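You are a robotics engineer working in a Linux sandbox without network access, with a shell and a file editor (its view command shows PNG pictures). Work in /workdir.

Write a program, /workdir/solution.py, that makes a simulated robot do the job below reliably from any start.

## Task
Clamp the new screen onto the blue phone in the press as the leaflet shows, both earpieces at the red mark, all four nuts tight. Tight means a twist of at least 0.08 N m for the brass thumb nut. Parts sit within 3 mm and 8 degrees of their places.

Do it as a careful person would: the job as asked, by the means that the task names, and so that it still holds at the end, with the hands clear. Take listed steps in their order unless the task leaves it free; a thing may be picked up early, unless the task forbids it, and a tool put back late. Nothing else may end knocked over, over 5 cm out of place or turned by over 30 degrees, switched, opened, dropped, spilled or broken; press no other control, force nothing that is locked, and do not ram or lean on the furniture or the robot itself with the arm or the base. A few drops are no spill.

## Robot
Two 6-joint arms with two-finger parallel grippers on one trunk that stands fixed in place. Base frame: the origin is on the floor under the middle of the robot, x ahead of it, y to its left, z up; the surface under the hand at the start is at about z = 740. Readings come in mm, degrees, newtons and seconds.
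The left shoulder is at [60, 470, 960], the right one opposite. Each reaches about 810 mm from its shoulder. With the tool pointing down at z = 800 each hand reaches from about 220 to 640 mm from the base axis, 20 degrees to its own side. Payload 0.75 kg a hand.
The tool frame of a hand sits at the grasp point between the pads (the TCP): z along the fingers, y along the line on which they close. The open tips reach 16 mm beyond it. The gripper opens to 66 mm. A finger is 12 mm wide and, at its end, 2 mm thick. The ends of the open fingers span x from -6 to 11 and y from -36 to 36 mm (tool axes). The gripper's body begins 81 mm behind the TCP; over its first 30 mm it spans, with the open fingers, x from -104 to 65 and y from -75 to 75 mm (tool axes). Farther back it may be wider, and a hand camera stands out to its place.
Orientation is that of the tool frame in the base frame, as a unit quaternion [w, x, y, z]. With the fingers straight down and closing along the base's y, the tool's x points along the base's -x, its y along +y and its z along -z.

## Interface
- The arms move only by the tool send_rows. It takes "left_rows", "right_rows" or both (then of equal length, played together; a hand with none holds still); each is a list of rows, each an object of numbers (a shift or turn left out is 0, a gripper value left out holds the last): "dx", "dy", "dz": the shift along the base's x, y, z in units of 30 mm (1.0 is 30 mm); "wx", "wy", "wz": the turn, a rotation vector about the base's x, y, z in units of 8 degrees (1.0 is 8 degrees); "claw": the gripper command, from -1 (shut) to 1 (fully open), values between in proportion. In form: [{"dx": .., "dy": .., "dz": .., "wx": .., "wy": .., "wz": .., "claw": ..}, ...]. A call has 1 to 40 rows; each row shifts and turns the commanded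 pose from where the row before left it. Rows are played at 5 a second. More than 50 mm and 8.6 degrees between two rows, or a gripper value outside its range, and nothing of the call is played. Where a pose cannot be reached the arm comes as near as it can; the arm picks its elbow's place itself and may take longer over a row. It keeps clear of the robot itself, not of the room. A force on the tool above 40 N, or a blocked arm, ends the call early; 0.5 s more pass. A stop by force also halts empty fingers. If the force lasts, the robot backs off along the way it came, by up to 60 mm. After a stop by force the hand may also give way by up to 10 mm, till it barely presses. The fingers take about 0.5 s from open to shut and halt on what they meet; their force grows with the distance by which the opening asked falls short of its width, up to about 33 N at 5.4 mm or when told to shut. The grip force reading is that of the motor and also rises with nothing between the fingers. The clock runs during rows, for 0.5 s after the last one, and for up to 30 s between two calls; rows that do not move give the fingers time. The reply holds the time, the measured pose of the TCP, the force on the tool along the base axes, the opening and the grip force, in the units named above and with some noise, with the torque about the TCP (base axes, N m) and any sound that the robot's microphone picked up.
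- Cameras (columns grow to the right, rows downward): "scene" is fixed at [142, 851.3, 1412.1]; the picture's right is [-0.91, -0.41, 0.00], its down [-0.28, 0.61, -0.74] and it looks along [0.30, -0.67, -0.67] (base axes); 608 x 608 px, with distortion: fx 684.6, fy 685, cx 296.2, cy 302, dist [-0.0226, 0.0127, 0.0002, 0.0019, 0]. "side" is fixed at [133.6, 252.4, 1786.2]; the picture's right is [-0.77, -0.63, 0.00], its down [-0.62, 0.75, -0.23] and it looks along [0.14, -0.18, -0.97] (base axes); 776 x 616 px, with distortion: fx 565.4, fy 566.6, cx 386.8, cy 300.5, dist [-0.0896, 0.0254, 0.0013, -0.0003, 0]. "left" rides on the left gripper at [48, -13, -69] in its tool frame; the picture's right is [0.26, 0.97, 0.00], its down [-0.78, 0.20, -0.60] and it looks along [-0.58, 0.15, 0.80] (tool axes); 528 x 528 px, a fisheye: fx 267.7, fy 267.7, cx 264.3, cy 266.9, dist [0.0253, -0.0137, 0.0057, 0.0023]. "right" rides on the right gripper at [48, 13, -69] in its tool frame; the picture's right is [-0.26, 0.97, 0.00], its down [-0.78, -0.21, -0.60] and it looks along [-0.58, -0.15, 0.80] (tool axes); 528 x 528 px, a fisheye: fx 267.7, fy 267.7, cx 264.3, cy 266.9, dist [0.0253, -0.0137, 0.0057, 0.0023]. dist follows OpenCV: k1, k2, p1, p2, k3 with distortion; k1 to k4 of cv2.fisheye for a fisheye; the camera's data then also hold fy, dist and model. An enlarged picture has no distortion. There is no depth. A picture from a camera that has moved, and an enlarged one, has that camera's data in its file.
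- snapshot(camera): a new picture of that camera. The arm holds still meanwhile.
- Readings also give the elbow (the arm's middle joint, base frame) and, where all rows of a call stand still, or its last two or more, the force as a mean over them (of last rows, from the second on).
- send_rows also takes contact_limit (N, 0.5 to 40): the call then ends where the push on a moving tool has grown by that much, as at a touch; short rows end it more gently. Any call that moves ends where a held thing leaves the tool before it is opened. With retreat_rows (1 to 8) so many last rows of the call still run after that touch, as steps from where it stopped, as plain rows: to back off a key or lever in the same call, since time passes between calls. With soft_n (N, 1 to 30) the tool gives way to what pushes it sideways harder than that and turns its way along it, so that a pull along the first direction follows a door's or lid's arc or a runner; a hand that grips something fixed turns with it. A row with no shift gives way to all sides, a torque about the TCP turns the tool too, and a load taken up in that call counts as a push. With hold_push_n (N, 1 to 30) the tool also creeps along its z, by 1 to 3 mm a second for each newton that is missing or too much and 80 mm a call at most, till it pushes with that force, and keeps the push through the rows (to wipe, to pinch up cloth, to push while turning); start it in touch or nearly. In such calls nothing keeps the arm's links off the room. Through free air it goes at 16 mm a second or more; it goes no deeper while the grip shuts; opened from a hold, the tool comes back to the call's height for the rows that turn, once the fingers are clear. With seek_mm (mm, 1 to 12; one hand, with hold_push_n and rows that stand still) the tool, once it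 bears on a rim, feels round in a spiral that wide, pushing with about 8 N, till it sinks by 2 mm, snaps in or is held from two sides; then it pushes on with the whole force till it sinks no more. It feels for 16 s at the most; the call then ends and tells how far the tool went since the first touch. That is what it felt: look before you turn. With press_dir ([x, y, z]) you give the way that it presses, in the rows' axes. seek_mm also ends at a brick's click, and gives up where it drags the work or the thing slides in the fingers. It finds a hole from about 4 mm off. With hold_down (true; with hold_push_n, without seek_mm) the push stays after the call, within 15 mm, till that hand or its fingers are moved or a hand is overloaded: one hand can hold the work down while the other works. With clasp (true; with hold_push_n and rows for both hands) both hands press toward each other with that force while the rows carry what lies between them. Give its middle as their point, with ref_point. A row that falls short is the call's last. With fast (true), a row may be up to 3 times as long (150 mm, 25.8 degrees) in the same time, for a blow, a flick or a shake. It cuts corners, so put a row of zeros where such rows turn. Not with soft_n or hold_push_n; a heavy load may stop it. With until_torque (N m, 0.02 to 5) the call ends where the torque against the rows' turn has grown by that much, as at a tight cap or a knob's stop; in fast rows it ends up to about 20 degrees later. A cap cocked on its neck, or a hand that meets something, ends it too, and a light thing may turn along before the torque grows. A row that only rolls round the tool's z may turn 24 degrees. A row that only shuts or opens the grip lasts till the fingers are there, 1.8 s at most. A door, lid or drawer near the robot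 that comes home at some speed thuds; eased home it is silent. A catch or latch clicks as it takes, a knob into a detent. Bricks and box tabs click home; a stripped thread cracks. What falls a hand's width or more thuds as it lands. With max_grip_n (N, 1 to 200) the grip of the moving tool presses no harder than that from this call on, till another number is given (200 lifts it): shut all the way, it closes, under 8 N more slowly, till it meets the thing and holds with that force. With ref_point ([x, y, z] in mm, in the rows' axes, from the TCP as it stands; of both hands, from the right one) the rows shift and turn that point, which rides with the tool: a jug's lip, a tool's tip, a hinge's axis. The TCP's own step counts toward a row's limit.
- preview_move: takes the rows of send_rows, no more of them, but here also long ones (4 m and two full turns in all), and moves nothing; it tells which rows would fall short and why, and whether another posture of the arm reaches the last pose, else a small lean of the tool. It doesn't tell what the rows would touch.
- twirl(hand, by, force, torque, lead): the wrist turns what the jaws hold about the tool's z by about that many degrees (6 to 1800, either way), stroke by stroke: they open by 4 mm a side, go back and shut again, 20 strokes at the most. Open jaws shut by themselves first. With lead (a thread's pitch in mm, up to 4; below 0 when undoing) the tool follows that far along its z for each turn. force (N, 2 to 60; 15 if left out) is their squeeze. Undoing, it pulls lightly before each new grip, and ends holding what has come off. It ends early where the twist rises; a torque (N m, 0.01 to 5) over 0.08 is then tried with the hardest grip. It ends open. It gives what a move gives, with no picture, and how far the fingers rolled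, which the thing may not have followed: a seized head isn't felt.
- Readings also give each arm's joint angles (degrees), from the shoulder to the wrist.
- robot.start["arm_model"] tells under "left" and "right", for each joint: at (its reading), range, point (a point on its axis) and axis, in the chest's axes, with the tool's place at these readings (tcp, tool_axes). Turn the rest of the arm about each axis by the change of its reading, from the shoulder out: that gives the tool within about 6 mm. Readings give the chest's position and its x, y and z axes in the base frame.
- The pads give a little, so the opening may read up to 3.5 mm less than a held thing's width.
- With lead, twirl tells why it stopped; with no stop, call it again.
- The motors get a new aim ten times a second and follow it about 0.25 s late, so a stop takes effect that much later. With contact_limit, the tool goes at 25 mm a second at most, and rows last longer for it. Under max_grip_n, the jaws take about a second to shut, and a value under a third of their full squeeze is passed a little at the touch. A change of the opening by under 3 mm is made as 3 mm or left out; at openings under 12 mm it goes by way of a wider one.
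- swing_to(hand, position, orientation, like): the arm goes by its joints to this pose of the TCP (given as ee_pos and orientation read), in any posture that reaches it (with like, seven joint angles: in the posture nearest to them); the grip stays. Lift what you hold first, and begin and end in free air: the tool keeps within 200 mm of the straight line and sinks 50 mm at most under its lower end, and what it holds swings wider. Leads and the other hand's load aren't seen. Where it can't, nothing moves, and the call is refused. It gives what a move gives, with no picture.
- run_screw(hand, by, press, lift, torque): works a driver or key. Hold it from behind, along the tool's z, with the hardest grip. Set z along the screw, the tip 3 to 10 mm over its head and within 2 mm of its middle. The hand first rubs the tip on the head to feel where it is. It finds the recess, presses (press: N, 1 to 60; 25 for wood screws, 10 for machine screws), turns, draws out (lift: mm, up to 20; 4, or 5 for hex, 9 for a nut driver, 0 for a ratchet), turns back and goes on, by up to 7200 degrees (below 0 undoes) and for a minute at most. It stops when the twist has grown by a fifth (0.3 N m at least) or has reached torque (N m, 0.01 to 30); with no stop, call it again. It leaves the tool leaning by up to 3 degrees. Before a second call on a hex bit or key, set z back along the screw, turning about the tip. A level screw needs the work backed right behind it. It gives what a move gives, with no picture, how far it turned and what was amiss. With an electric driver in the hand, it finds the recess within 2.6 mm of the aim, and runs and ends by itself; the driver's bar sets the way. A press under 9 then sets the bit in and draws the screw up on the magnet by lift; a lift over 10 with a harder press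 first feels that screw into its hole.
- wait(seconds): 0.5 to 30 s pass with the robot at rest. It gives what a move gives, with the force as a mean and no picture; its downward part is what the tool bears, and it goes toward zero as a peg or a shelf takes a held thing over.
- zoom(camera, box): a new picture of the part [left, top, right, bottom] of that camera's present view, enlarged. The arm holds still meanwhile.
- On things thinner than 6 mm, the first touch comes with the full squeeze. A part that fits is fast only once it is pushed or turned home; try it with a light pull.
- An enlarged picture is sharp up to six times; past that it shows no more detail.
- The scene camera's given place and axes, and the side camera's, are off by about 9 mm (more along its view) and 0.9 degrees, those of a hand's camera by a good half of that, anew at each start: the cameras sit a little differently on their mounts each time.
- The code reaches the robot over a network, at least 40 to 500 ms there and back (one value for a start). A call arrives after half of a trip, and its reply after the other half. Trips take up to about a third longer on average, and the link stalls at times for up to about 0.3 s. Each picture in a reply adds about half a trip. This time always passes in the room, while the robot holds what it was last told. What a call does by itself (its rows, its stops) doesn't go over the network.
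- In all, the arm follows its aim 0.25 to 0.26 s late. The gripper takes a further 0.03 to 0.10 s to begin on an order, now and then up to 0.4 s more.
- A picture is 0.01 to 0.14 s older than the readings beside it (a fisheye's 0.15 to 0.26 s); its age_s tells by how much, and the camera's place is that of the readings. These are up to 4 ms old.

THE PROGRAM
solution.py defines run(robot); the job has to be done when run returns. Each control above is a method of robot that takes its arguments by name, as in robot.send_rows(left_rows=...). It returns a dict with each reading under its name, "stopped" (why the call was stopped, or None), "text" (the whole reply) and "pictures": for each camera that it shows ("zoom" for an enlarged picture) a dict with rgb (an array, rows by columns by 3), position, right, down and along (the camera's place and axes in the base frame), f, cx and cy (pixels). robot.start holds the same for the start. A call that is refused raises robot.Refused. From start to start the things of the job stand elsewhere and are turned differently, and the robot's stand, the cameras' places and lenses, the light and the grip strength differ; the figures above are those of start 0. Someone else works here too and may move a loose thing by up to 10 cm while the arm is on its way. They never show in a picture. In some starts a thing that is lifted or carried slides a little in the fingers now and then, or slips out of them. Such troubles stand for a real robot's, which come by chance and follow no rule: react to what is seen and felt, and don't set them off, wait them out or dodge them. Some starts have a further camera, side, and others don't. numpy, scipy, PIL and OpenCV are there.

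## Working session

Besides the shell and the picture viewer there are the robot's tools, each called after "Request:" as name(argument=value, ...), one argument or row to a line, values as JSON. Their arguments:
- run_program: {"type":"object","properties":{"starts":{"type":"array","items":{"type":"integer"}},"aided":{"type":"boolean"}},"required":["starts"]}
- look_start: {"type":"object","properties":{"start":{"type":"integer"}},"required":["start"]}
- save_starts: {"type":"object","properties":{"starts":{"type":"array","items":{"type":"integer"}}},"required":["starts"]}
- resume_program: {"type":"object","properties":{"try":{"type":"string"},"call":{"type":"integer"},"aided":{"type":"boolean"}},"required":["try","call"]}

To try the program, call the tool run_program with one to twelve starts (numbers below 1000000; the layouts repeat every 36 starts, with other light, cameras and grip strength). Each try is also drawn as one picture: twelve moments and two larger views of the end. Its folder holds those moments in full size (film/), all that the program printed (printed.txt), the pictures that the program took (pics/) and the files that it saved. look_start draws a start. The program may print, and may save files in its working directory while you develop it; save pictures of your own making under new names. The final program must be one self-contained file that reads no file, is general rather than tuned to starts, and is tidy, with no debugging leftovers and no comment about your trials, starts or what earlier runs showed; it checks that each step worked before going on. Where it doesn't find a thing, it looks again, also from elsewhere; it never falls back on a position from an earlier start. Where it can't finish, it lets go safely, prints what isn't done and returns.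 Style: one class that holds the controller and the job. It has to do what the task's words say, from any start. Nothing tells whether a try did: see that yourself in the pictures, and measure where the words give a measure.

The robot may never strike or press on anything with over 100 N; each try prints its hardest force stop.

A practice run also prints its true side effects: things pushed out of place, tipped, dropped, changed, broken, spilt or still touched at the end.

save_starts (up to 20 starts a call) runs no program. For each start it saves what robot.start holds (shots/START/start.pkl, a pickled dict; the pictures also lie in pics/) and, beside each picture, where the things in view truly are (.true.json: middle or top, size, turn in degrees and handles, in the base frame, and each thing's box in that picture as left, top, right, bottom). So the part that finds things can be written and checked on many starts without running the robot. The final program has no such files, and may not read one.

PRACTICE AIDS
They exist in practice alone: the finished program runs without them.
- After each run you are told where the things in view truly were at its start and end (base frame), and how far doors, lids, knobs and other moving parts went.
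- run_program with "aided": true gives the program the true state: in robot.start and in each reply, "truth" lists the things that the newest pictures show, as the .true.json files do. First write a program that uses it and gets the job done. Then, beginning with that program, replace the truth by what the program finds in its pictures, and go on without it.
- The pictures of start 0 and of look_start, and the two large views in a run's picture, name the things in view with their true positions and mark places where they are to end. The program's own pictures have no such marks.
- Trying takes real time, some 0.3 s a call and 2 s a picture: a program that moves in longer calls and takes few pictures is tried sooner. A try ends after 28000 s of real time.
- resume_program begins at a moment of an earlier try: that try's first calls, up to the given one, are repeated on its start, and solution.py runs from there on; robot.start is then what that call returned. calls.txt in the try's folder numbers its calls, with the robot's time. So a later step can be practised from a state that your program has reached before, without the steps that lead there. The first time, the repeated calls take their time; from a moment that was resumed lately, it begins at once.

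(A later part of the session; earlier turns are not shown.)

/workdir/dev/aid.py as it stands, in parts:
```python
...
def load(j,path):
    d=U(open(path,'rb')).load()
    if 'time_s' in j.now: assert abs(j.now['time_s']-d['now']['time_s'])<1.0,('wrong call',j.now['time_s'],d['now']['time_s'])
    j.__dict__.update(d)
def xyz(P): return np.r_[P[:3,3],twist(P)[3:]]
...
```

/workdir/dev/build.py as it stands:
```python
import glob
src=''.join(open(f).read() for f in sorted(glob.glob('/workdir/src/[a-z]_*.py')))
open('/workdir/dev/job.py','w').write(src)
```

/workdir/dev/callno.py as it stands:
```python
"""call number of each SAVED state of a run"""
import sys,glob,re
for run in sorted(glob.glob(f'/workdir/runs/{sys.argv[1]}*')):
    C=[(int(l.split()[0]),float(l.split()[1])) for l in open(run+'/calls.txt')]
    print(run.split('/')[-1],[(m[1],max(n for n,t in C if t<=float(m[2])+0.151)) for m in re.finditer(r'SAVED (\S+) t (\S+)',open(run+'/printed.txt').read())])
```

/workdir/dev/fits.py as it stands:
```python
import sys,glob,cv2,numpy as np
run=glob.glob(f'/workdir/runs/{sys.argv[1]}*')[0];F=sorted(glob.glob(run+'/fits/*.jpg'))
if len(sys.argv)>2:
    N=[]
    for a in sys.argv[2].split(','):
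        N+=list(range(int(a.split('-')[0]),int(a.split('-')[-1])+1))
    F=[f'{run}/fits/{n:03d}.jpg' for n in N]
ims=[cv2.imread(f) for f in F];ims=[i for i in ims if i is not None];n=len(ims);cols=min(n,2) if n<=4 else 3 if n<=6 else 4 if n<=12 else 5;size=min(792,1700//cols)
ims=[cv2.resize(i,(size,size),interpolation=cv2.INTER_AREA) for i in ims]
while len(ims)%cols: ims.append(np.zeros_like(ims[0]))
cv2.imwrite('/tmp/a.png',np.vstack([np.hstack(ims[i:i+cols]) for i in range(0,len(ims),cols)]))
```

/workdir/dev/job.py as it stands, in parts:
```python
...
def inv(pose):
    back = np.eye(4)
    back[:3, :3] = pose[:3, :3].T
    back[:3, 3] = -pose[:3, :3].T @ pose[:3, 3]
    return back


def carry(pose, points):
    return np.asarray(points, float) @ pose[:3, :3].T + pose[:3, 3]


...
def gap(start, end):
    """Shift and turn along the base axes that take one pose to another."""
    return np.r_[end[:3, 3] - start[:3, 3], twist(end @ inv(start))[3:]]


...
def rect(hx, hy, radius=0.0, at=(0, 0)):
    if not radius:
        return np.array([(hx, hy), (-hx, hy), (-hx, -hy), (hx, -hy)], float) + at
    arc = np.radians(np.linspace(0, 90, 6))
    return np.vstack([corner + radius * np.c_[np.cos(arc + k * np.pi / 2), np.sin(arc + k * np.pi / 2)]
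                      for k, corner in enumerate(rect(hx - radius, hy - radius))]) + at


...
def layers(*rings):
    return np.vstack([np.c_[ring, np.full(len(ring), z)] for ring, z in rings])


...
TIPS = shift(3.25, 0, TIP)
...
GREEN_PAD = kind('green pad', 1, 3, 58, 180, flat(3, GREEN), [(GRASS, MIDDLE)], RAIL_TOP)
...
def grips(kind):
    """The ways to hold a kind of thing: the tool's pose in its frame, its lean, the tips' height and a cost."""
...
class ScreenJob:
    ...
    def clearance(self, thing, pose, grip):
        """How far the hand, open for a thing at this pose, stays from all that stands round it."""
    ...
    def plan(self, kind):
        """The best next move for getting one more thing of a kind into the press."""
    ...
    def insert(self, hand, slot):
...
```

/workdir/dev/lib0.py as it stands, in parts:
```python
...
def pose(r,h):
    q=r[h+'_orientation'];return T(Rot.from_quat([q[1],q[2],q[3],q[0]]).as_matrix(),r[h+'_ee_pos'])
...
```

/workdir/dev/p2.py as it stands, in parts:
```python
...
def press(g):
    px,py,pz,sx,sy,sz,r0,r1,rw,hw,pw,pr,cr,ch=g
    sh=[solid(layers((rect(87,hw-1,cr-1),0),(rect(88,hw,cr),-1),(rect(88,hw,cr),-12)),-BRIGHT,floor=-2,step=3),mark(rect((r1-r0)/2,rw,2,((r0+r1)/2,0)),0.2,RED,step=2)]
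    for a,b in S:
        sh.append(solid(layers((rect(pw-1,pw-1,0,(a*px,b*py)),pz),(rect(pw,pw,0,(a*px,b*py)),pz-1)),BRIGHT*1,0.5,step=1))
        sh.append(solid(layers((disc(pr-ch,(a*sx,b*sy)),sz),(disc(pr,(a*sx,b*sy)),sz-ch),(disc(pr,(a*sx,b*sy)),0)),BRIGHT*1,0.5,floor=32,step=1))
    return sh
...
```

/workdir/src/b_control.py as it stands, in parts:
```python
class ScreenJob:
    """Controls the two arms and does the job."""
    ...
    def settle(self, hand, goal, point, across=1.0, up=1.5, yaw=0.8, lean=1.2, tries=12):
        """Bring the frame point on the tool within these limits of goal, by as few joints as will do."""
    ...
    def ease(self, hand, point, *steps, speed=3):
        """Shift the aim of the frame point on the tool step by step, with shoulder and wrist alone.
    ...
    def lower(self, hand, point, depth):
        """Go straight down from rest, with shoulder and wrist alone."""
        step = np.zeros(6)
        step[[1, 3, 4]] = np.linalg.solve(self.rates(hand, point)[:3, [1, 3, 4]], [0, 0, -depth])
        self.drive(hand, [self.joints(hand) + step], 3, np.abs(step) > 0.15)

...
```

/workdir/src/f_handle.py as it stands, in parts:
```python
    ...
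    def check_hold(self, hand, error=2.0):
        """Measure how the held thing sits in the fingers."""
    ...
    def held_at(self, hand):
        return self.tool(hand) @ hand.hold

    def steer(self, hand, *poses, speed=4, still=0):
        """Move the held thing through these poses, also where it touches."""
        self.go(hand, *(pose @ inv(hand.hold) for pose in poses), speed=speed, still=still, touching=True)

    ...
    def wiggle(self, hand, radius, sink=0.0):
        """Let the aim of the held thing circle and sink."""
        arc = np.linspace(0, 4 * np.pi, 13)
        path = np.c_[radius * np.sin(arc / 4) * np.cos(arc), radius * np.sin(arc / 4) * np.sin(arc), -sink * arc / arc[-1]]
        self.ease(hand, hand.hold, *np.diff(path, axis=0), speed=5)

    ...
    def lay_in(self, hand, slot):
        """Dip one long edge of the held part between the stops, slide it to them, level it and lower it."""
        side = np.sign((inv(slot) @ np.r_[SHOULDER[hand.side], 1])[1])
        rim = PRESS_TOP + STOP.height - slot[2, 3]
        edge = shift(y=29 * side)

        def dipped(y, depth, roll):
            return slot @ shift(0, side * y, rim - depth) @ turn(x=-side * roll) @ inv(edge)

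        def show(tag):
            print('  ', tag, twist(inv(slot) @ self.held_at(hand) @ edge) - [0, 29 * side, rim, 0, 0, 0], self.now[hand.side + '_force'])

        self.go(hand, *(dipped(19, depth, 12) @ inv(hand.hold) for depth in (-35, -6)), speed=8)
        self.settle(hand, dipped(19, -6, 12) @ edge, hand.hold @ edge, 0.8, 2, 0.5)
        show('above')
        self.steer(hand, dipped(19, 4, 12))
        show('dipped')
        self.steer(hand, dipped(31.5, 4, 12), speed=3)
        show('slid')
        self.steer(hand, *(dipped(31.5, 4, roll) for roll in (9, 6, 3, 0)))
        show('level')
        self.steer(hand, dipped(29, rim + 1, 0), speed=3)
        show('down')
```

Request:
resume_program(
  try="022_start0",
  call=155,
  aided=true,
)

```text
start 0: the program ran to its end; ended at 407 s after 71 calls; force stops 0; side effects: none; picture: runs/024_start0/film.png
truly, at the start (base frame, mm): screen press middle [367.0, 159.0, 772.0], turned -83.0 degrees; orange corner stop middle [312.0, 404.0, 752.0], turned 45.0 degrees; orange corner stop middle [301.0, 509.0, 752.0], turned 17.0 degrees; orange corner stop middle [296.0, 338.0, 752.0], turned 31.0 degrees; orange corner stop middle [315.0, 285.0, 752.0], turned 89.0 degrees; green rubber pad middle [468.0, 497.0, 754.0], turned -89.0 degrees; open blue phone middle [469.0, 411.0, 757.0], turned -89.0 degrees; white screen bezel middle [471.0, 325.0, 754.0], turned -89.0 degrees; new phone screen middle [503.0, -24.0, 754.0], turned -82.0 degrees; yellow rubber pad middle [515.0, -109.0, 756.0], turned -82.0 degrees; pressure plate middle [528.0, -194.0, 758.0], turned -82.0 degrees; red clamp bar middle [248.0, -30.0, 745.0], turned -110.0 degrees; red clamp bar middle [295.0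, -220.0, 745.0], turned -108.0 degrees; brass thumb nut middle [315.0, -2.0, 747.0], turned -62.0 degrees; brass thumb nut middle [366.0, -5.0, 747.0], turned -130.0 degrees; brass thumb nut middle [347.0, -64.0, 747.0], turned 68.0 degrees
truly, at the end (base frame, mm): screen press middle [367.0, 159.0, 772.0], turned -83.0 degrees; orange corner stop middle [433.0, 136.0, 766.0], turned -84.0 degrees; orange corner stop middle [301.0, 182.0, 766.0], turned 98.0 degrees; orange corner stop middle [308.0, 121.0, 766.0], turned -173.0 degrees; orange corner stop middle [426.0, 197.0, 766.0], turned 8.0 degrees; green rubber pad middle [368.0, 159.0, 755.0], turned 97.0 degrees; open blue phone middle [367.0, 159.0, 761.0], turned -84.0 degrees; white screen bezel middle [367.0, 159.0, 765.0], turned -83.0 degrees; new phone screen middle [503.0, -24.0, 754.0], turned -82.0 degrees; yellow rubber pad middle [515.0, -109.0, 756.0], turned -82.0 degrees; pressure plate middle [528.0, -194.0, 758.0], turned -82.0 degrees; red clamp bar middle [248.0, -30.0, 745.0], turned -110.0 degrees; red clamp bar middle [295.0, -220.0, 745.0], turned -108.0 degrees; brass thumb nut middle [315.0, -2.0, 747.0], turned -62.0 degrees; brass thumb nut middle [366.0, -5.0, 747.0], turned -130.0 degrees; brass thumb nut middle [347.0, -64.0, 747.0], turned 68.0 degrees
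ts 174 moved [ 1.69  1.04 -1.24 -0.05  0.05 -0.38] sd [0.07 0.04 0.12 0.28 0.16 0.06]
shut 57.7 10.2 [-0.16 -0.53 -0.98  0.09 -0.05 -0.04]
  [8] t352 hold phone share 1.00 hits 157 moved [ 0.35  0.02  0.18 -0.19  0.05 -0.14] sd [0.06 0.04 0.09 0.3  0.12 0.06]
  [9] t356 hold phone share 1.00 hits 157 moved [-0.01 -0.02  0.04  0.04  0.05 -0.04] sd [0.06 0.04 0.09 0.3  0.12 0.06]
  [10] t356 aim press share 0.63 hits 144 moved [ 0.19  0.65  0.15 -0.7   0.56  0.1 ] sd [0.06 0.12 0.13 0.19 0.1  0.07]
   above [  0.49  -9.57   4.79 -12.48  -0.04  -0.21] [1.3, -0.8, 2.9]
   dipped [  1.27  -9.63  -4.14 -11.91   0.15  -0.42] [-6.9, 5.5, 2.1]
   slid [  1.43   1.49  -3.53 -12.18   0.18  -0.17] [7.3, -8.5, -5.9]
   level [ 2.09  2.08 -2.78 -0.18 -0.01  0.04] [-6.3, 6.1, 2.3]
   down [  4.13   0.55 -14.05  -0.32  -0.41   0.09] [-7.9, 9.0, 16.0]
  [11] t367 hold phone share 1.00 hits 155 moved [ 0.46  0.03  3.2   0.09 -9.63 -0.06] sd [0.08 0.04 0.08 0.29 0.14 0.06]
   end [  4.61   0.6   10.18  -0.23 -10.04   0.05]
  [12] t371 locate phone share 0.95 hits 146 moved [-1.05  0.56  0.66 -0.11  0.09 -0.35] sd [0.09 0.04 0.15 0.31 0.21 0.07]
   seen [-1.05  0.56  0.66  0.    0.   -0.35]
== bezel left (-3.5, 0, 0) 16.399762944444465 [ 0.  0. 11.  0.  0.  0.] t 371.2
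  [13] t378 locate bezel share 0.93 hits 301 moved [ 1.48  1.37 -0.98 -0.04  0.22 -0.22] sd [0.08 0.04 0.11 0.27 0.16 0.06]
shut 57.3 9.7 [-0.62 -0.01 -1.54  0.18 -0.34  0.36]
  [14] t388 hold bezel share 0.79 hits 243 moved [ 0.82  0.54  0.32 -0.21  0.15 -0.08] sd [0.07 0.06 0.08 0.29 0.12 0.06]
  [15] t392 hold bezel share 0.97 hits 298 moved [0.03 0.   0.07 0.06 0.09 0.03] sd [0.07 0.05 0.08 0.28 0.12 0.06]
  [16] t392 aim press share 0.70 hits 139 moved [ 0.24  0.55  0.14 -0.44  0.32 -0.03] sd [0.07 0.11 0.12 0.19 0.08 0.07]
   above [  0.61 -10.04   5.15 -12.13   0.15  -0.25] [0.8, 0.0, 2.7]
   dipped [  1.08  -9.19  -4.41 -11.99  -0.09  -0.05] [1.7, -0.3, 4.1]
   slid [  1.7    0.84  -2.88 -12.37  -0.36  -0.25] [6.9, -8.7, -5.0]
   level [ 1.33  1.47 -2.89 -0.28 -0.15  0.03] [-6.7, 6.3, 2.8]
   down [ 2.26 -0.25 -9.59 -0.44 -0.46 -0.05] [-6.0, 6.5, 10.4]
  [17] t404 hold bezel share 0.97 hits 297 moved [ 0.    0.02  0.57  0.14 -4.53 -0.06] sd [0.08 0.05 0.08 0.29 0.13 0.06]
   end [ 2.23 -0.22  4.05 -0.29 -5.   -0.09]
  [18] t407 locate bezel share 0.81 hits 241 moved [ 0.22  0.41  0.63  0.06  0.27 -0.17] sd [0.08 0.04 0.14 0.32 0.2  0.07]
   seen [ 0.22  0.41  0.63  0.    0.   -0.17]
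SAVED flats t 406.9
```

```bash
cd /workdir; head -16 runs/024_start0/printed.txt; python3 dev/fits.py 024 4-6,10-12,16-18; python3 dev/callno.py 024
```

```text
== green pad left (0.3, 0, 0) 34.795925900000114 [  0.   0.   0.   0.   0. 180.] t 295.8
  [1] t303 locate green pad share 1.00 hits 174 moved [ 0.82  1.12 -0.61 -0.03  0.31  0.02] sd [0.07 0.04 0.13 0.28 0.16 0.06]
shut 57.3 9.7 [ 0.95  0.9   0.96 -0.11  0.38  0.69]
  [2] t310 hold green pad share 1.00 hits 158 moved [ 0.29  1.51 -0.18 -0.17  0.27 -0.29] sd [0.07 0.05 0.09 0.29 0.12 0.06]
  [3] t317 hold green pad share 1.00 hits 159 moved [-0.   -0.02  0.02  0.15  0.01 -0.02] sd [0.07 0.05 0.09 0.29 0.12 0.06]
  [4] t317 aim press share 0.59 hits 166 moved [-0.3  -0.31  0.27 -0.04  0.06  0.04] sd [0.05 0.08 0.11 0.12 0.08 0.05]
   above [ 0.66  9.18  4.94 11.88 -0.07 -0.19] [-2.5, 2.6, 2.0]
   dipped [-0.04  9.5  -3.58 11.86 -0.01 -0.21] [-0.2, -0.5, 3.0]
   slid [-1.33 -1.23 -2.73 12.4   0.51 -0.4 ] [6.9, -7.6, -5.2]
   level [-1.23 -1.65 -2.66  0.46  0.13 -0.21] [-6.0, 6.5, 2.7]
   down [ -3.85   1.44 -14.51   0.53   0.91  -0.18] [-8.1, 9.2, 15.7]
  [5] t328 hold green pad share 1.00 hits 136 moved [ 0.11  0.02  1.37  1.39  9.2  -0.27] sd [0.14 0.05 0.09 0.29 0.11 0.06]
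   end [-3.62  1.45 10.86  1.94 10.11 -0.42]
  [6] t332 locate green pad share 0.62 hits 95 moved [-3.88 -1.    1.21  0.25 -0.09  1.48] sd [0.13 0.08 0.38 0.36 0.38 0.13]
   seen [-3.88 -1.    1.21  0.    0.    1.48]
== phone left (2.5, 0, 0) 19.86843266666701 [0. 0. 3. 0. 0. 0.] t 331.8
024_start0 [('flats', 226)]
```

View /tmp/a.png

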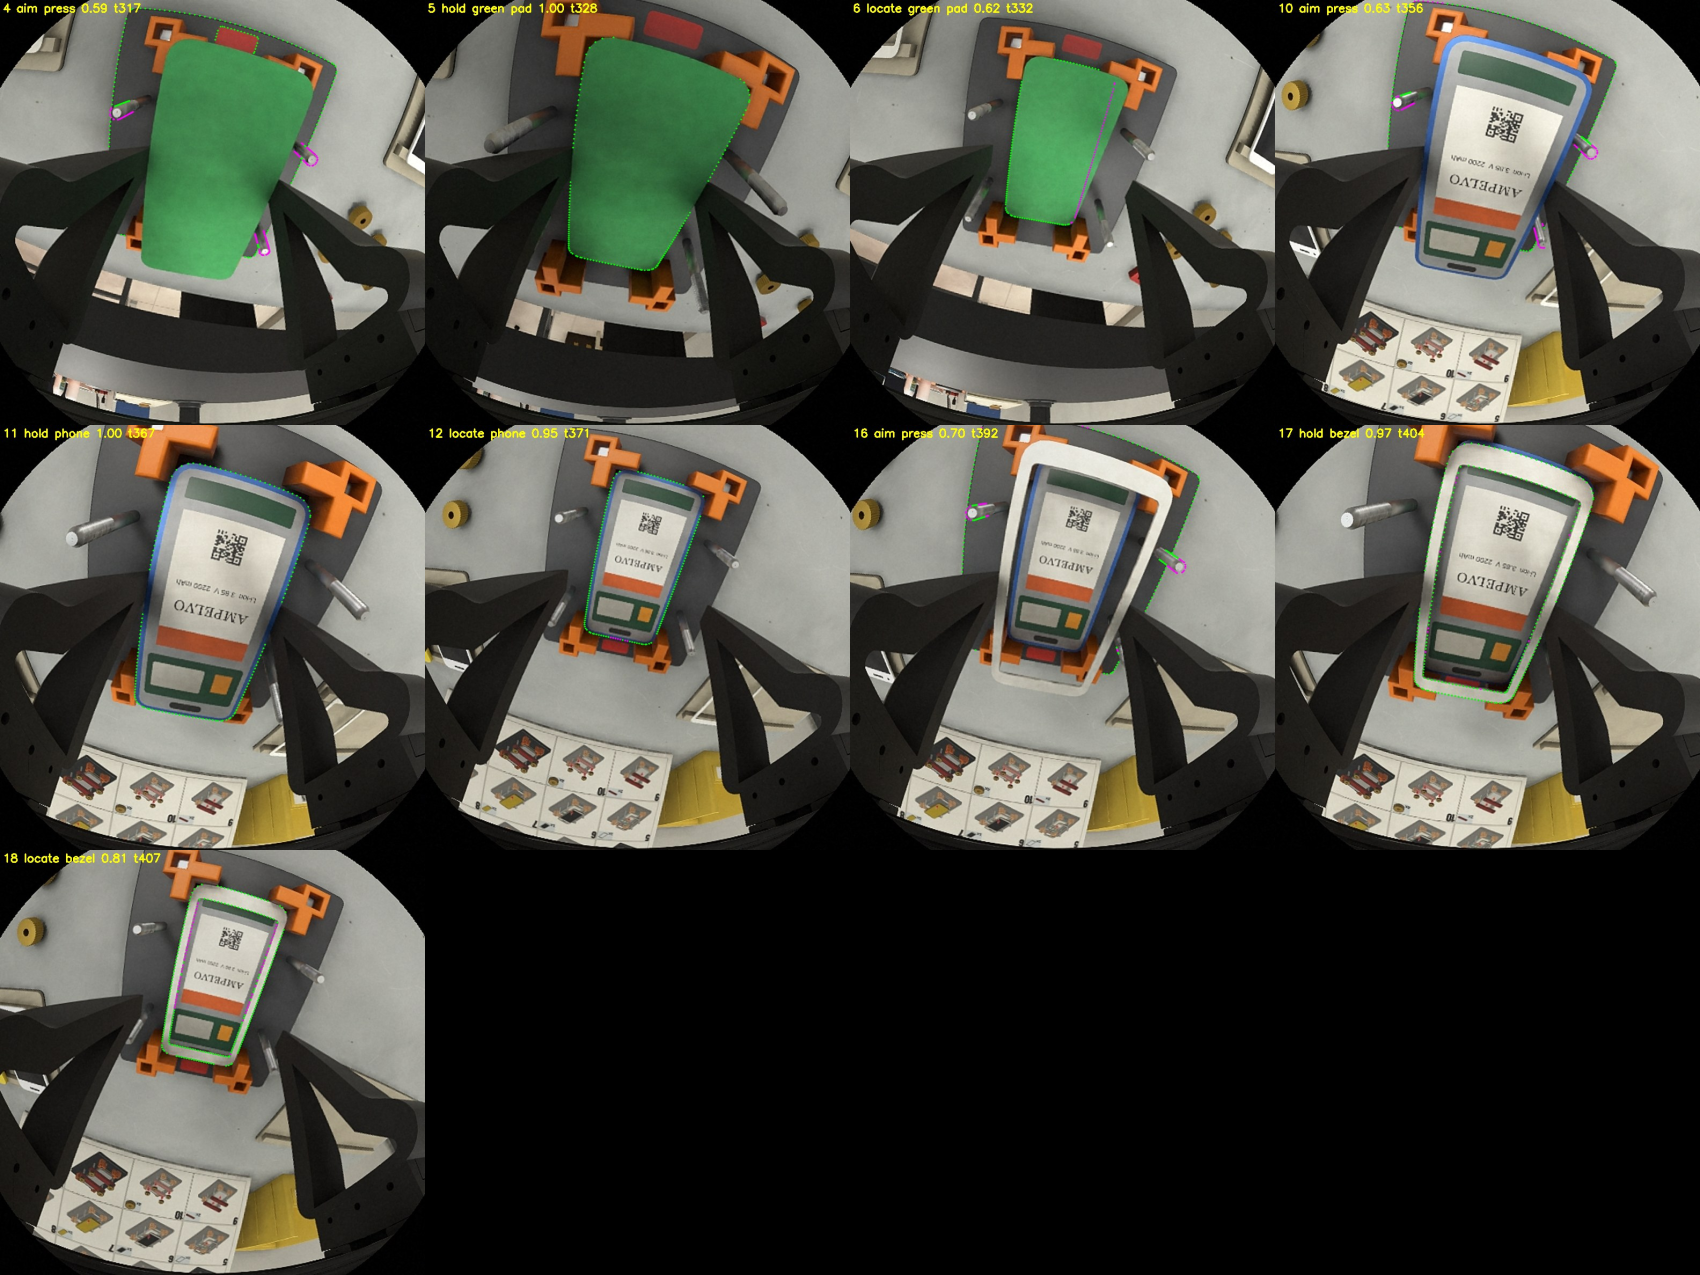

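```bash
cd /workdir; python3 - <<'EOF'
p='src/f_handle.py';s=open(p).read()
i=s.index("        self.steer(hand, dipped(19, 4, 12))")
s=s[:i]+'''        dip = min(4, rim)
        self.steer(hand, dipped(19, dip, 12), dipped(30.5, dip, 12), dipped(30.5, dip, 8), dipped(30.5, dip, 5))
        show('slid')
        self.settle(hand, dipped(30, dip, 5) @ edge, hand.hold @ edge, 0.5, 1.5, 0.5, tries=8)
        show('settled')
        self.lower(hand, hand.hold, min(9, rim - dip + 1))
        show('lower')
        self.check_hold(hand)
        show('lower')
        self.steer(hand, dipped(29.5, min(rim, 13), 0), dipped(29, rim + 1, 0), speed=3)
        for attempt in range(5):
            show('down')
            self.check_hold(hand)
            show('down')
            corners = carry(inv(slot) @ self.held_at(hand), layers((rect(60, 27), 0)))
            if corners[:, 2].max() < min(rim, 4):
                return
            self.ease(hand, hand.hold, (*gap(self.held_at(hand), slot)[:2], 0))
            self.wiggle(hand, 2.5, 1.5)

'''
open(p,'w').write(s)
EOF
python3 dev/build.py
```

```text
(no output)
```

Request:
resume_program(
  try="022_start0",
  call=155,
  aided=true,
)

```text
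start 0: the program crashed; ended at 413 s after 79 calls; force stops 0; side effects: none; picture: runs/025_start0/film.png
truly, at the start (base frame, mm): screen press middle [367.0, 159.0, 772.0], turned -83.0 degrees; orange corner stop middle [312.0, 404.0, 752.0], turned 45.0 degrees; orange corner stop middle [301.0, 509.0, 752.0], turned 17.0 degrees; orange corner stop middle [296.0, 338.0, 752.0], turned 31.0 degrees; orange corner stop middle [315.0, 285.0, 752.0], turned 89.0 degrees; green rubber pad middle [468.0, 497.0, 754.0], turned -89.0 degrees; open blue phone middle [469.0, 411.0, 757.0], turned -89.0 degrees; white screen bezel middle [471.0, 325.0, 754.0], turned -89.0 degrees; new phone screen middle [503.0, -24.0, 754.0], turned -82.0 degrees; yellow rubber pad middle [515.0, -109.0, 756.0], turned -82.0 degrees; pressure plate middle [528.0, -194.0, 758.0], turned -82.0 degrees; red clamp bar middle [248.0, -30.0, 745.0], turned -110.0 degrees; red clamp bar middle [295.0, -220.0, 745.0], turned -108.0 degrees; brass thumb nut middle [315.0, -2.0, 747.0], turned -62.0 degrees; brass thumb nut middle [366.0, -5.0, 747.0], turned -130.0 degrees; brass thumb nut middle [347.0, -64.0, 747.0], turned 68.0 degrees
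truly, at the end (base frame, mm): screen press middle [367.0, 159.0, 772.0], turned -83.0 degrees; orange corner stop middle [434.0, 136.0, 766.0], turned -84.0 degrees; orange corner stop middle [301.0, 182.0, 766.0], turned 98.0 degrees; orange corner stop middle [308.0, 121.0, 766.0], turned -172.0 degrees; orange corner stop middle [426.0, 197.0, 766.0], turned 7.0 degrees; green rubber pad middle [367.0, 159.0, 755.0], turned 96.0 degrees; open blue phone middle [368.0, 159.0, 761.0], turned -83.0 degrees; white screen bezel middle [407.0, 220.0, 761.0], turned -90.0 degrees; new phone screen middle [503.0, -24.0, 754.0], turned -82.0 degrees; yellow rubber pad middle [515.0, -109.0, 756.0], turned -82.0 degrees; pressure plate middle [528.0, -194.0, 758.0], turned -82.0 degrees; red clamp bar middle [248.0, -30.0, 745.0], turned -110.0 degrees; red clamp bar middle [295.0, -220.0, 745.0], turned -108.0 degrees; brass thumb nut middle [315.0, -2.0, 747.0], turned -62.0 degrees; brass thumb nut middle [366.0, -5.0, 747.0], turned -130.0 degrees; brass thumb nut middle [347.0, -64.0, 747.0], turned 68.0 degrees
0.01   0.12] [-4.2, 4.6, 2.4]
  [17] t389 hold phone share 1.00 hits 157 moved [ 0.05 -0.03  0.15  0.17 -0.94 -0.15] sd [0.07 0.04 0.09 0.3  0.12 0.06]
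   lower [  0.85   0.04 -12.63  -4.84  -0.96   0.01] [-4.2, 4.6, 2.4]
   down [  0.94  -0.29 -21.22  -0.15  -0.04  -0.04] [-3.1, 3.6, 2.7]
  [18] t391 hold phone share 1.00 hits 157 moved [ 0.03  0.02 -0.06 -0.07 -0.03  0.01] sd [0.07 0.04 0.09 0.3  0.12 0.06]
   down [  0.97  -0.27 -21.32  -0.23  -0.06  -0.04] [-3.1, 3.6, 2.7]
  [19] t391 hold phone share 1.00 hits 157 moved [ 0.   -0.   -0.    0.03 -0.   -0.  ] sd [0.07 0.04 0.09 0.3  0.12 0.06]
   end [ 0.96 -0.28 -0.36 -0.2  -0.06 -0.04]
  [20] t394 locate phone share 1.00 hits 146 moved [ 0.72 -0.14  0.52 -0.04 -0.09 -0.03] sd [0.07 0.04 0.15 0.35 0.2  0.08]
   seen [ 0.72 -0.14  0.52  0.    0.   -0.03]
== bezel left (-3.5, 0, 0) 16.399762944444465 [ 0.  0. 11.  0.  0.  0.] t 394.4
  [21] t401 locate bezel share 0.93 hits 302 moved [ 1.47  1.36 -0.92 -0.01  0.19 -0.18] sd [0.07 0.04 0.11 0.27 0.16 0.06]
shut 57.3 9.0 [-1.12  1.1   0.44 -0.23 -0.21  0.41]
  [22] t408 hold bezel share 0.78 hits 240 moved [-0.03  1.77  0.04 -0.09  0.13 -0.36] sd [0.08 0.06 0.08 0.29 0.12 0.06]
Traceback (most recent call last):
  File "solution.py", line 9, in run
    goal=j.insert(h,m.slot)
  File "/workdir/dev/job.py", line 1129, in insert
    self.travel(hand, self.press.pose @ shift(z=entry + 14) @ slot @ inv(hand.hold), still=2)
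    ~~~~~~~~~~~^^^^^^^^^^^^^^^^^^^^^^^^^^^^^^^^^^^^^^^^^^^^^^^^^^^^^^^^^^^^^^^^^^^^^^^^^^^^^^
  File "/workdir/dev/job.py", line 706, in travel
    self.go(hand, *route, speed=25 if hand.held else 40, still=still)
    ~~~~~~~^^^^^^^^^^^^^^^^^^^^^^^^^^^^^^^^^^^^^^^^^^^^^^^^^^^^^^^^^^
  File "/workdir/dev/job.py", line 650, in go
    self.drive(hand, waypoints[1:], speed, still=still)
    ~~~~~~~~~~^^^^^^^^^^^^^^^^^^^^^^^^^^^^^^^^^^^^^^^^^
  File "/workdir/dev/job.py", line 643, in drive
    self.play(hand, rows + [{}] * still)
    ~~~~~~~~~^^^^^^^^^^^^^^^^^^^^^^^^^^^
  File "/workdir/dev/job.py", line 605, in play
    raise Trouble(f"the {hand.side} arm was stopped: {self.now['stopped']}")
job.Trouble: the left arm was stopped: stopped in row 12 (left hand): the held thing left the tool; the commanded pose is now the measured one
```

```bash
cd /workdir; cut -c1-110 runs/025_start0/printed.txt | head -24
```

```text
== green pad left (0.3, 0, 0) 34.795925900000114 [  0.   0.   0.   0.   0. 180.] t 295.8
  [1] t303 locate green pad share 1.00 hits 174 moved [ 0.99  1.24 -0.8  -0.05  0.31  0.08] sd [0.07 0.04 0.13
shut 57.3 9.8 [ 0.75 -0.1   1.95 -0.15  0.24  0.21]
  [2] t311 hold green pad share 1.00 hits 158 moved [-0.03  0.52 -0.1  -0.25  0.2  -0.13] sd [0.07 0.05 0.09 0
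  [3] t318 hold green pad share 1.00 hits 158 moved [-0.1  -0.04 -0.89  0.16  1.81 -0.19] sd [0.07 0.05 0.09 0
  [4] t318 aim press share 0.62 hits 171 moved [-0.47 -0.28  0.17  0.01  0.08 -0.01] sd [0.05 0.07 0.11 0.11 0
   above [ 0.26  9.87  5.79 12.17  0.18 -0.47] [0.9, -1.7, 3.0]
   slid [-0.64 -0.49 -4.3   5.36  0.04 -0.52] [-5.9, 6.8, 3.2]
   settled [-0.7  -0.83 -4.14  4.75  0.01 -0.32] [4.6, -3.7, -0.1]
   lower [ -2.21   0.62 -12.04   5.03   0.36  -0.19] [-2.8, 0.5, 5.4]
  [5] t334 hold green pad share 1.00 hits 137 moved [-0.36  0.01 -0.93  0.    8.35 -0.07] sd [0.13 0.05 0.09 0
   lower [ -2.62   0.72 -12.96   5.04   8.71   0.11] [-2.8, 0.5, 5.4]
   down [  1.61   0.38 -13.21   0.11  -0.29   0.34] [-16.6, 14.3, 21.6]
  [6] t336 hold green pad share 1.00 hits 136 moved [-0.66 -0.11 -0.54  0.18  3.08 -0.67] sd [0.15 0.05 0.09 0
   down [  0.61   0.27 -13.84   0.28   2.8   -0.33] [-16.6, 14.3, 21.6]
   down [  0.7    0.44 -15.13  -0.01   3.14  -0.47] [-10.0, 7.7, 26.0]
  [7] t340 hold green pad share 1.00 hits 135 moved [-0.19 -0.05  0.22  0.1  -1.3   0.05] sd [0.15 0.05 0.09 0
   down [  0.54   0.38 -14.95   0.09   1.84  -0.43] [-10.0, 7.7, 26.0]
   down [  0.65   0.43 -15.3   -0.05   1.92  -0.43] [-11.6, 9.5, 26.2]
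  [8] t344 hold green pad share 1.00 hits 135 moved [-0.1  -0.02  0.06  0.23 -0.47  0.  ] sd [0.15 0.05 0.09 0
   down [  0.55   0.42 -15.36   0.17   1.45  -0.43] [-11.6, 9.5, 26.2]
   down [  0.65   0.65 -16.39  -0.03   1.7   -0.55] [-14.0, 9.4, 26.6]
  [9] t348 hold green pad share 1.00 hits 136 moved [-0.26 -0.01  0.17  0.13 -1.14 -0.07] sd [0.14 0.05 0.09 0
   down [  0.37   0.65 -16.28   0.09   0.56  -0.62] [-14.0, 9.4, 26.6]
```

```bash
cd /workdir; cut -c1-110 runs/025_start0/printed.txt | sed -n 25,44p; python3 dev/fits.py 025 4,5,6,9,12,22
```

```text
   down [  0.37   0.9  -17.14  -0.02   0.71  -0.64] [-14.0, 9.8, 28.8]
  [10] t352 hold green pad share 1.00 hits 158 moved [-0.13  0.    0.14  0.04 -0.8  -0.04] sd [0.06 0.05 0.09 
   down [  0.23   0.9  -17.02   0.01  -0.1   -0.68] [-14.0, 9.8, 28.8]
  [11] t356 hold green pad share 1.00 hits 158 moved [-0.28  0.    0.16  0.19 -1.05 -0.02] sd [0.06 0.05 0.09 
   end [ 0.29  1.06  5.85  0.01 -0.97 -0.7 ]
  [12] t359 locate green pad share 1.00 hits 147 moved [ 0.5   0.62  1.05 -0.11 -0.12 -0.59] sd [0.08 0.04 0.1
   seen [ 0.5   0.62  1.05  0.    0.   -0.59]
== phone left (2.5, 0, 0) 19.86843266666701 [0. 0. 3. 0. 0. 0.] t 359.2
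  [13] t368 locate phone share 1.00 hits 174 moved [ 1.7   0.95 -1.14 -0.06  0.07 -0.37] sd [0.07 0.04 0.12 0.
shut 57.7 9.9 [ 0.07 -0.63  1.33  0.14  0.17  0.18]
  [14] t375 hold phone share 1.00 hits 157 moved [ 0.13 -0.04 -0.06 -0.27  0.04  0.05] sd [0.06 0.04 0.09 0.3 
  [15] t380 hold phone share 1.00 hits 157 moved [-0.02 -0.03  0.04  0.07  0.02 -0.04] sd [0.06 0.04 0.09 0.3 
  [16] t380 aim press share 0.57 hits 141 moved [ 0.3   0.53  0.16 -0.29  0.36 -0.09] sd [0.06 0.09 0.11 0.14 
   above [  0.37 -10.39   6.1  -12.22   0.08   0.16] [1.4, -2.3, 3.0]
   slid [ 0.56  1.97 -3.13 -5.21  0.02 -0.27] [-5.7, 6.6, 1.8]
   settled [ 0.14  1.11 -4.2  -4.92  0.11  0.04] [-3.3, 3.5, 2.9]
   lower [  0.73   0.05 -12.86  -5.01  -0.01   0.12] [-4.2, 4.6, 2.4]
  [17] t389 hold phone share 1.00 hits 157 moved [ 0.05 -0.03  0.15  0.17 -0.94 -0.15] sd [0.07 0.04 0.09 0.3 
   lower [  0.85   0.04 -12.63  -4.84  -0.96   0.01] [-4.2, 4.6, 2.4]
   down [  0.94  -0.29 -21.22  -0.15  -0.04  -0.04] [-3.1, 3.6, 2.7]
```

View /tmp/a.png

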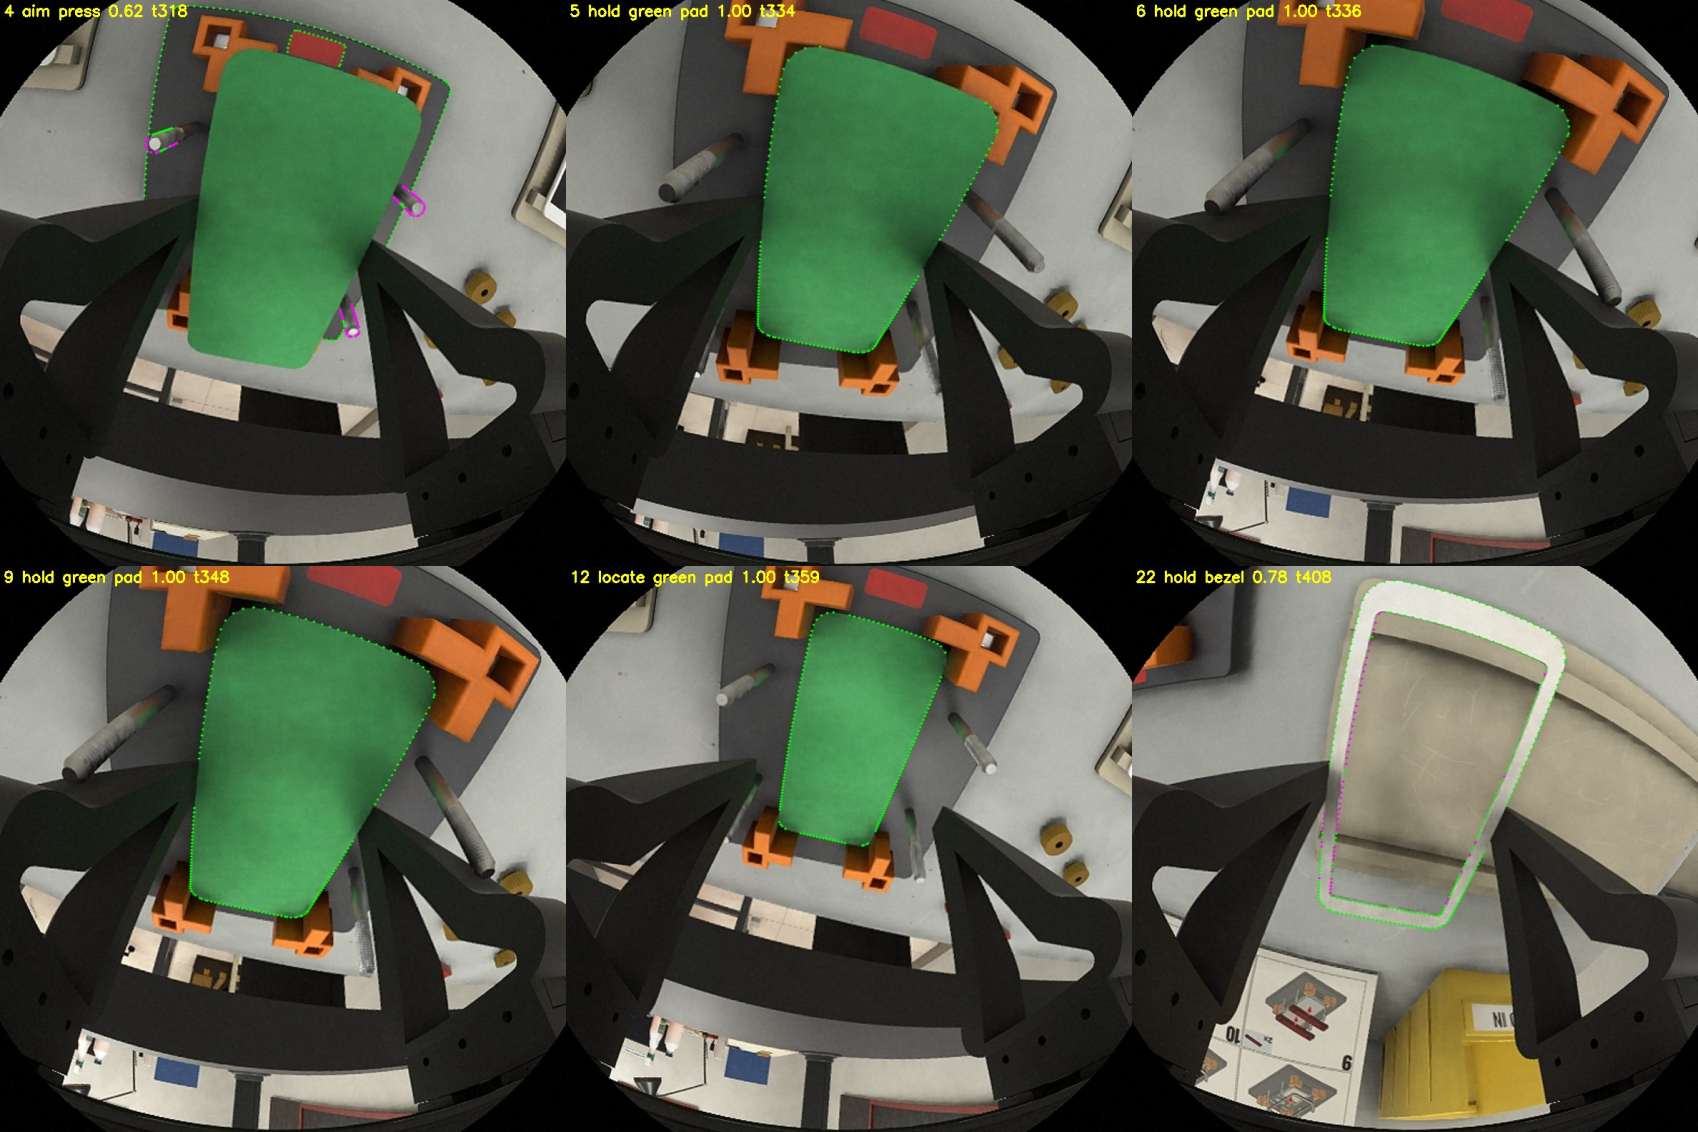

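View /workdir/runs/025_start0/film.png

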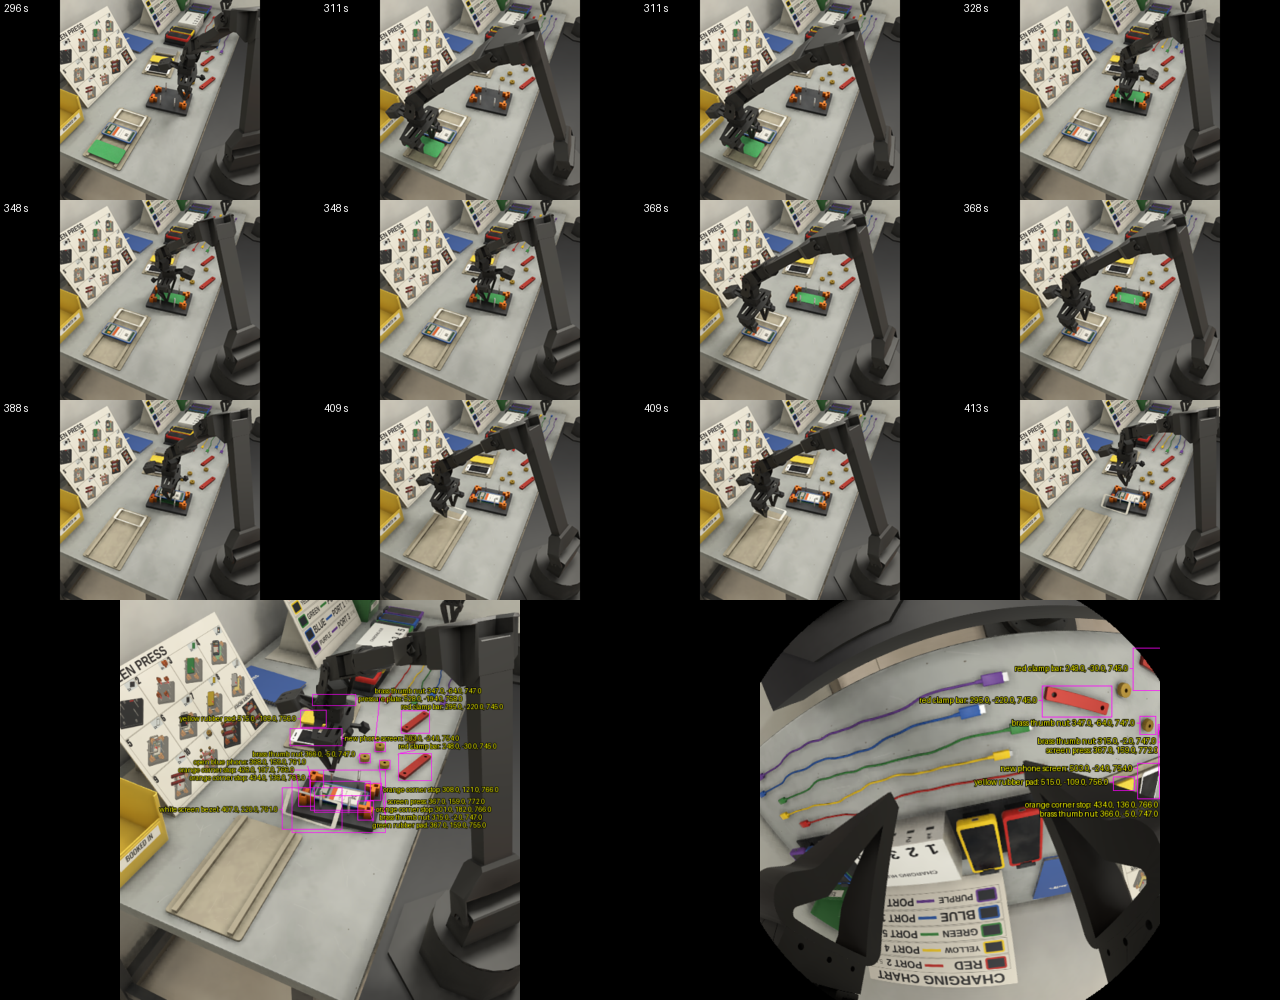

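```bash
cd /workdir; cat > /tmp/t7.py <<'EOF'
import sys;sys.path.insert(0,'/workdir/dev')
from aid import *
j=ScreenJob(Record(start={}));load(j,'runs/022_start0/stops.pkl')
m=j.plan(GREEN_PAD);g=GREEN_PAD.grips[m.way[1]];print(xyz(g.pose@TIPS),m.cost,j.clearance(m.thing,j.press.pose@m.slot,g.pose))
for k,g in enumerate(GREEN_PAD.grips):
    if g.lean in (0,7,-7,14,-14) and g.style[1]==0: print(xyz(g.pose@TIPS)[:3],g.lean,round(j.clearance(m.thing,j.press.pose@m.slot,g.pose),1))
EOF
python3 /tmp/t7.py | paste - - - - - ; ls runs/025_start0/film
```

```text
[ -8.    0.    0.3   0.  180.    0. ] 34.795925900000114 4.1608148199999775	[-28.     0.     1.51] -14 -2.1	[-28.     0.     0.91] -7 -2.4	[-28.    0.    0.3] 0 -2.7	[-28.     0.     0.91] 7 -2.9
[-28.     0.     1.51] 14 -2.6	[-28.     0.    -1.29] -14 -2.1	[-28.     0.    -1.89] -7 -2.4	[-28.    0.   -2.5] 0 -2.7	[-28.     0.    -1.89] 7 -2.9
[-28.     0.    -1.29] 14 -2.6	[-16.     0.     1.51] -14 -2.5	[-16.     0.     0.91] -7 -2.8	[-16.    0.    0.3] 0 -2.4	[-16.     0.     0.91] 7 2.9
[-16.     0.     1.51] 14 0.8	[-16.     0.    -1.29] -14 -2.5	[-16.     0.    -1.89] -7 -2.8	[-16.    0.   -2.5] 0 -2.7	[-16.     0.    -1.89] 7 2.8
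[-16.     0.    -1.29] 14 -0.6	[-8.    0.    1.51] -14 -2.8	[-8.    0.    0.91] -7 -1.1	[-8.   0.   0.3] 0 4.2	[-8.    0.    0.91] 7 1.9
[-8.    0.    1.51] 14 -2.1	[-8.    0.   -1.29] -14 -2.8	[-8.    0.   -1.89] -7 -1.7	[-8.   0.  -2.5] 0 2.2	[-8.    0.   -1.89] 7 0.3
[-8.    0.   -1.29] 14 -2.1	[0.   0.   1.51] -14 -1.5	[0.   0.   0.91] -7 3.3	[0.  0.  0.3] 0 2.2	[0.   0.   0.91] 7 -2.5
[0.   0.   1.51] 14 -2.6	[ 0.    0.   -1.29] -14 -1.9	[ 0.    0.   -1.89] -7 1.3	[ 0.   0.  -2.5] 0 1.0	[ 0.    0.   -1.89] 7 -2.5
[ 0.    0.   -1.29] 14 -2.6	[8.   0.   1.51] -14 1.9	[8.   0.   0.91] -7 1.4	[8.  0.  0.3] 0 -2.2	[8.   0.   0.91] 7 -2.2
[8.   0.   1.51] 14 -2.3	[ 8.    0.   -1.29] -14 -0.7	[ 8.    0.   -1.89] -7 0.6	[ 8.   0.  -2.5] 0 -2.2	[ 8.    0.   -1.89] 7 -2.2
[ 8.    0.   -1.29] 14 -2.3	[16.    0.    1.51] -14 -0.1	[16.    0.    0.91] -7 -2.4	[16.   0.   0.3] 0 -2.6	[16.    0.    0.91] 7 -2.3
[16.    0.    1.51] 14 -2.4	[16.    0.   -1.29] -14 -0.5	[16.    0.   -1.89] -7 -2.4	[16.   0.  -2.5] 0 -2.6	[16.    0.   -1.89] 7 -2.3
[16.    0.   -1.29] 14 -2.4	[28.    0.    1.51] -14 -2.4	[28.    0.    0.91] -7 -2.8	[28.   0.   0.3] 0 -2.8	[28.    0.    0.91] 7 -2.6
[28.    0.    1.51] 14 -2.3	[28.    0.   -1.29] -14 -2.4	[28.    0.   -1.89] -7 -2.8	[28.   0.  -2.5] 0 -2.8	[28.    0.   -1.89] 7 -2.6
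[28.    0.   -1.29] 14 -2.3				
00_296s.png
01_311s.png
02_311s.png
03_328s.png
04_348s.png
05_348s.png
06_368s.png
07_368s.png
08_388s.png
09_409s.png
10_409s.png
11_413s.png
```

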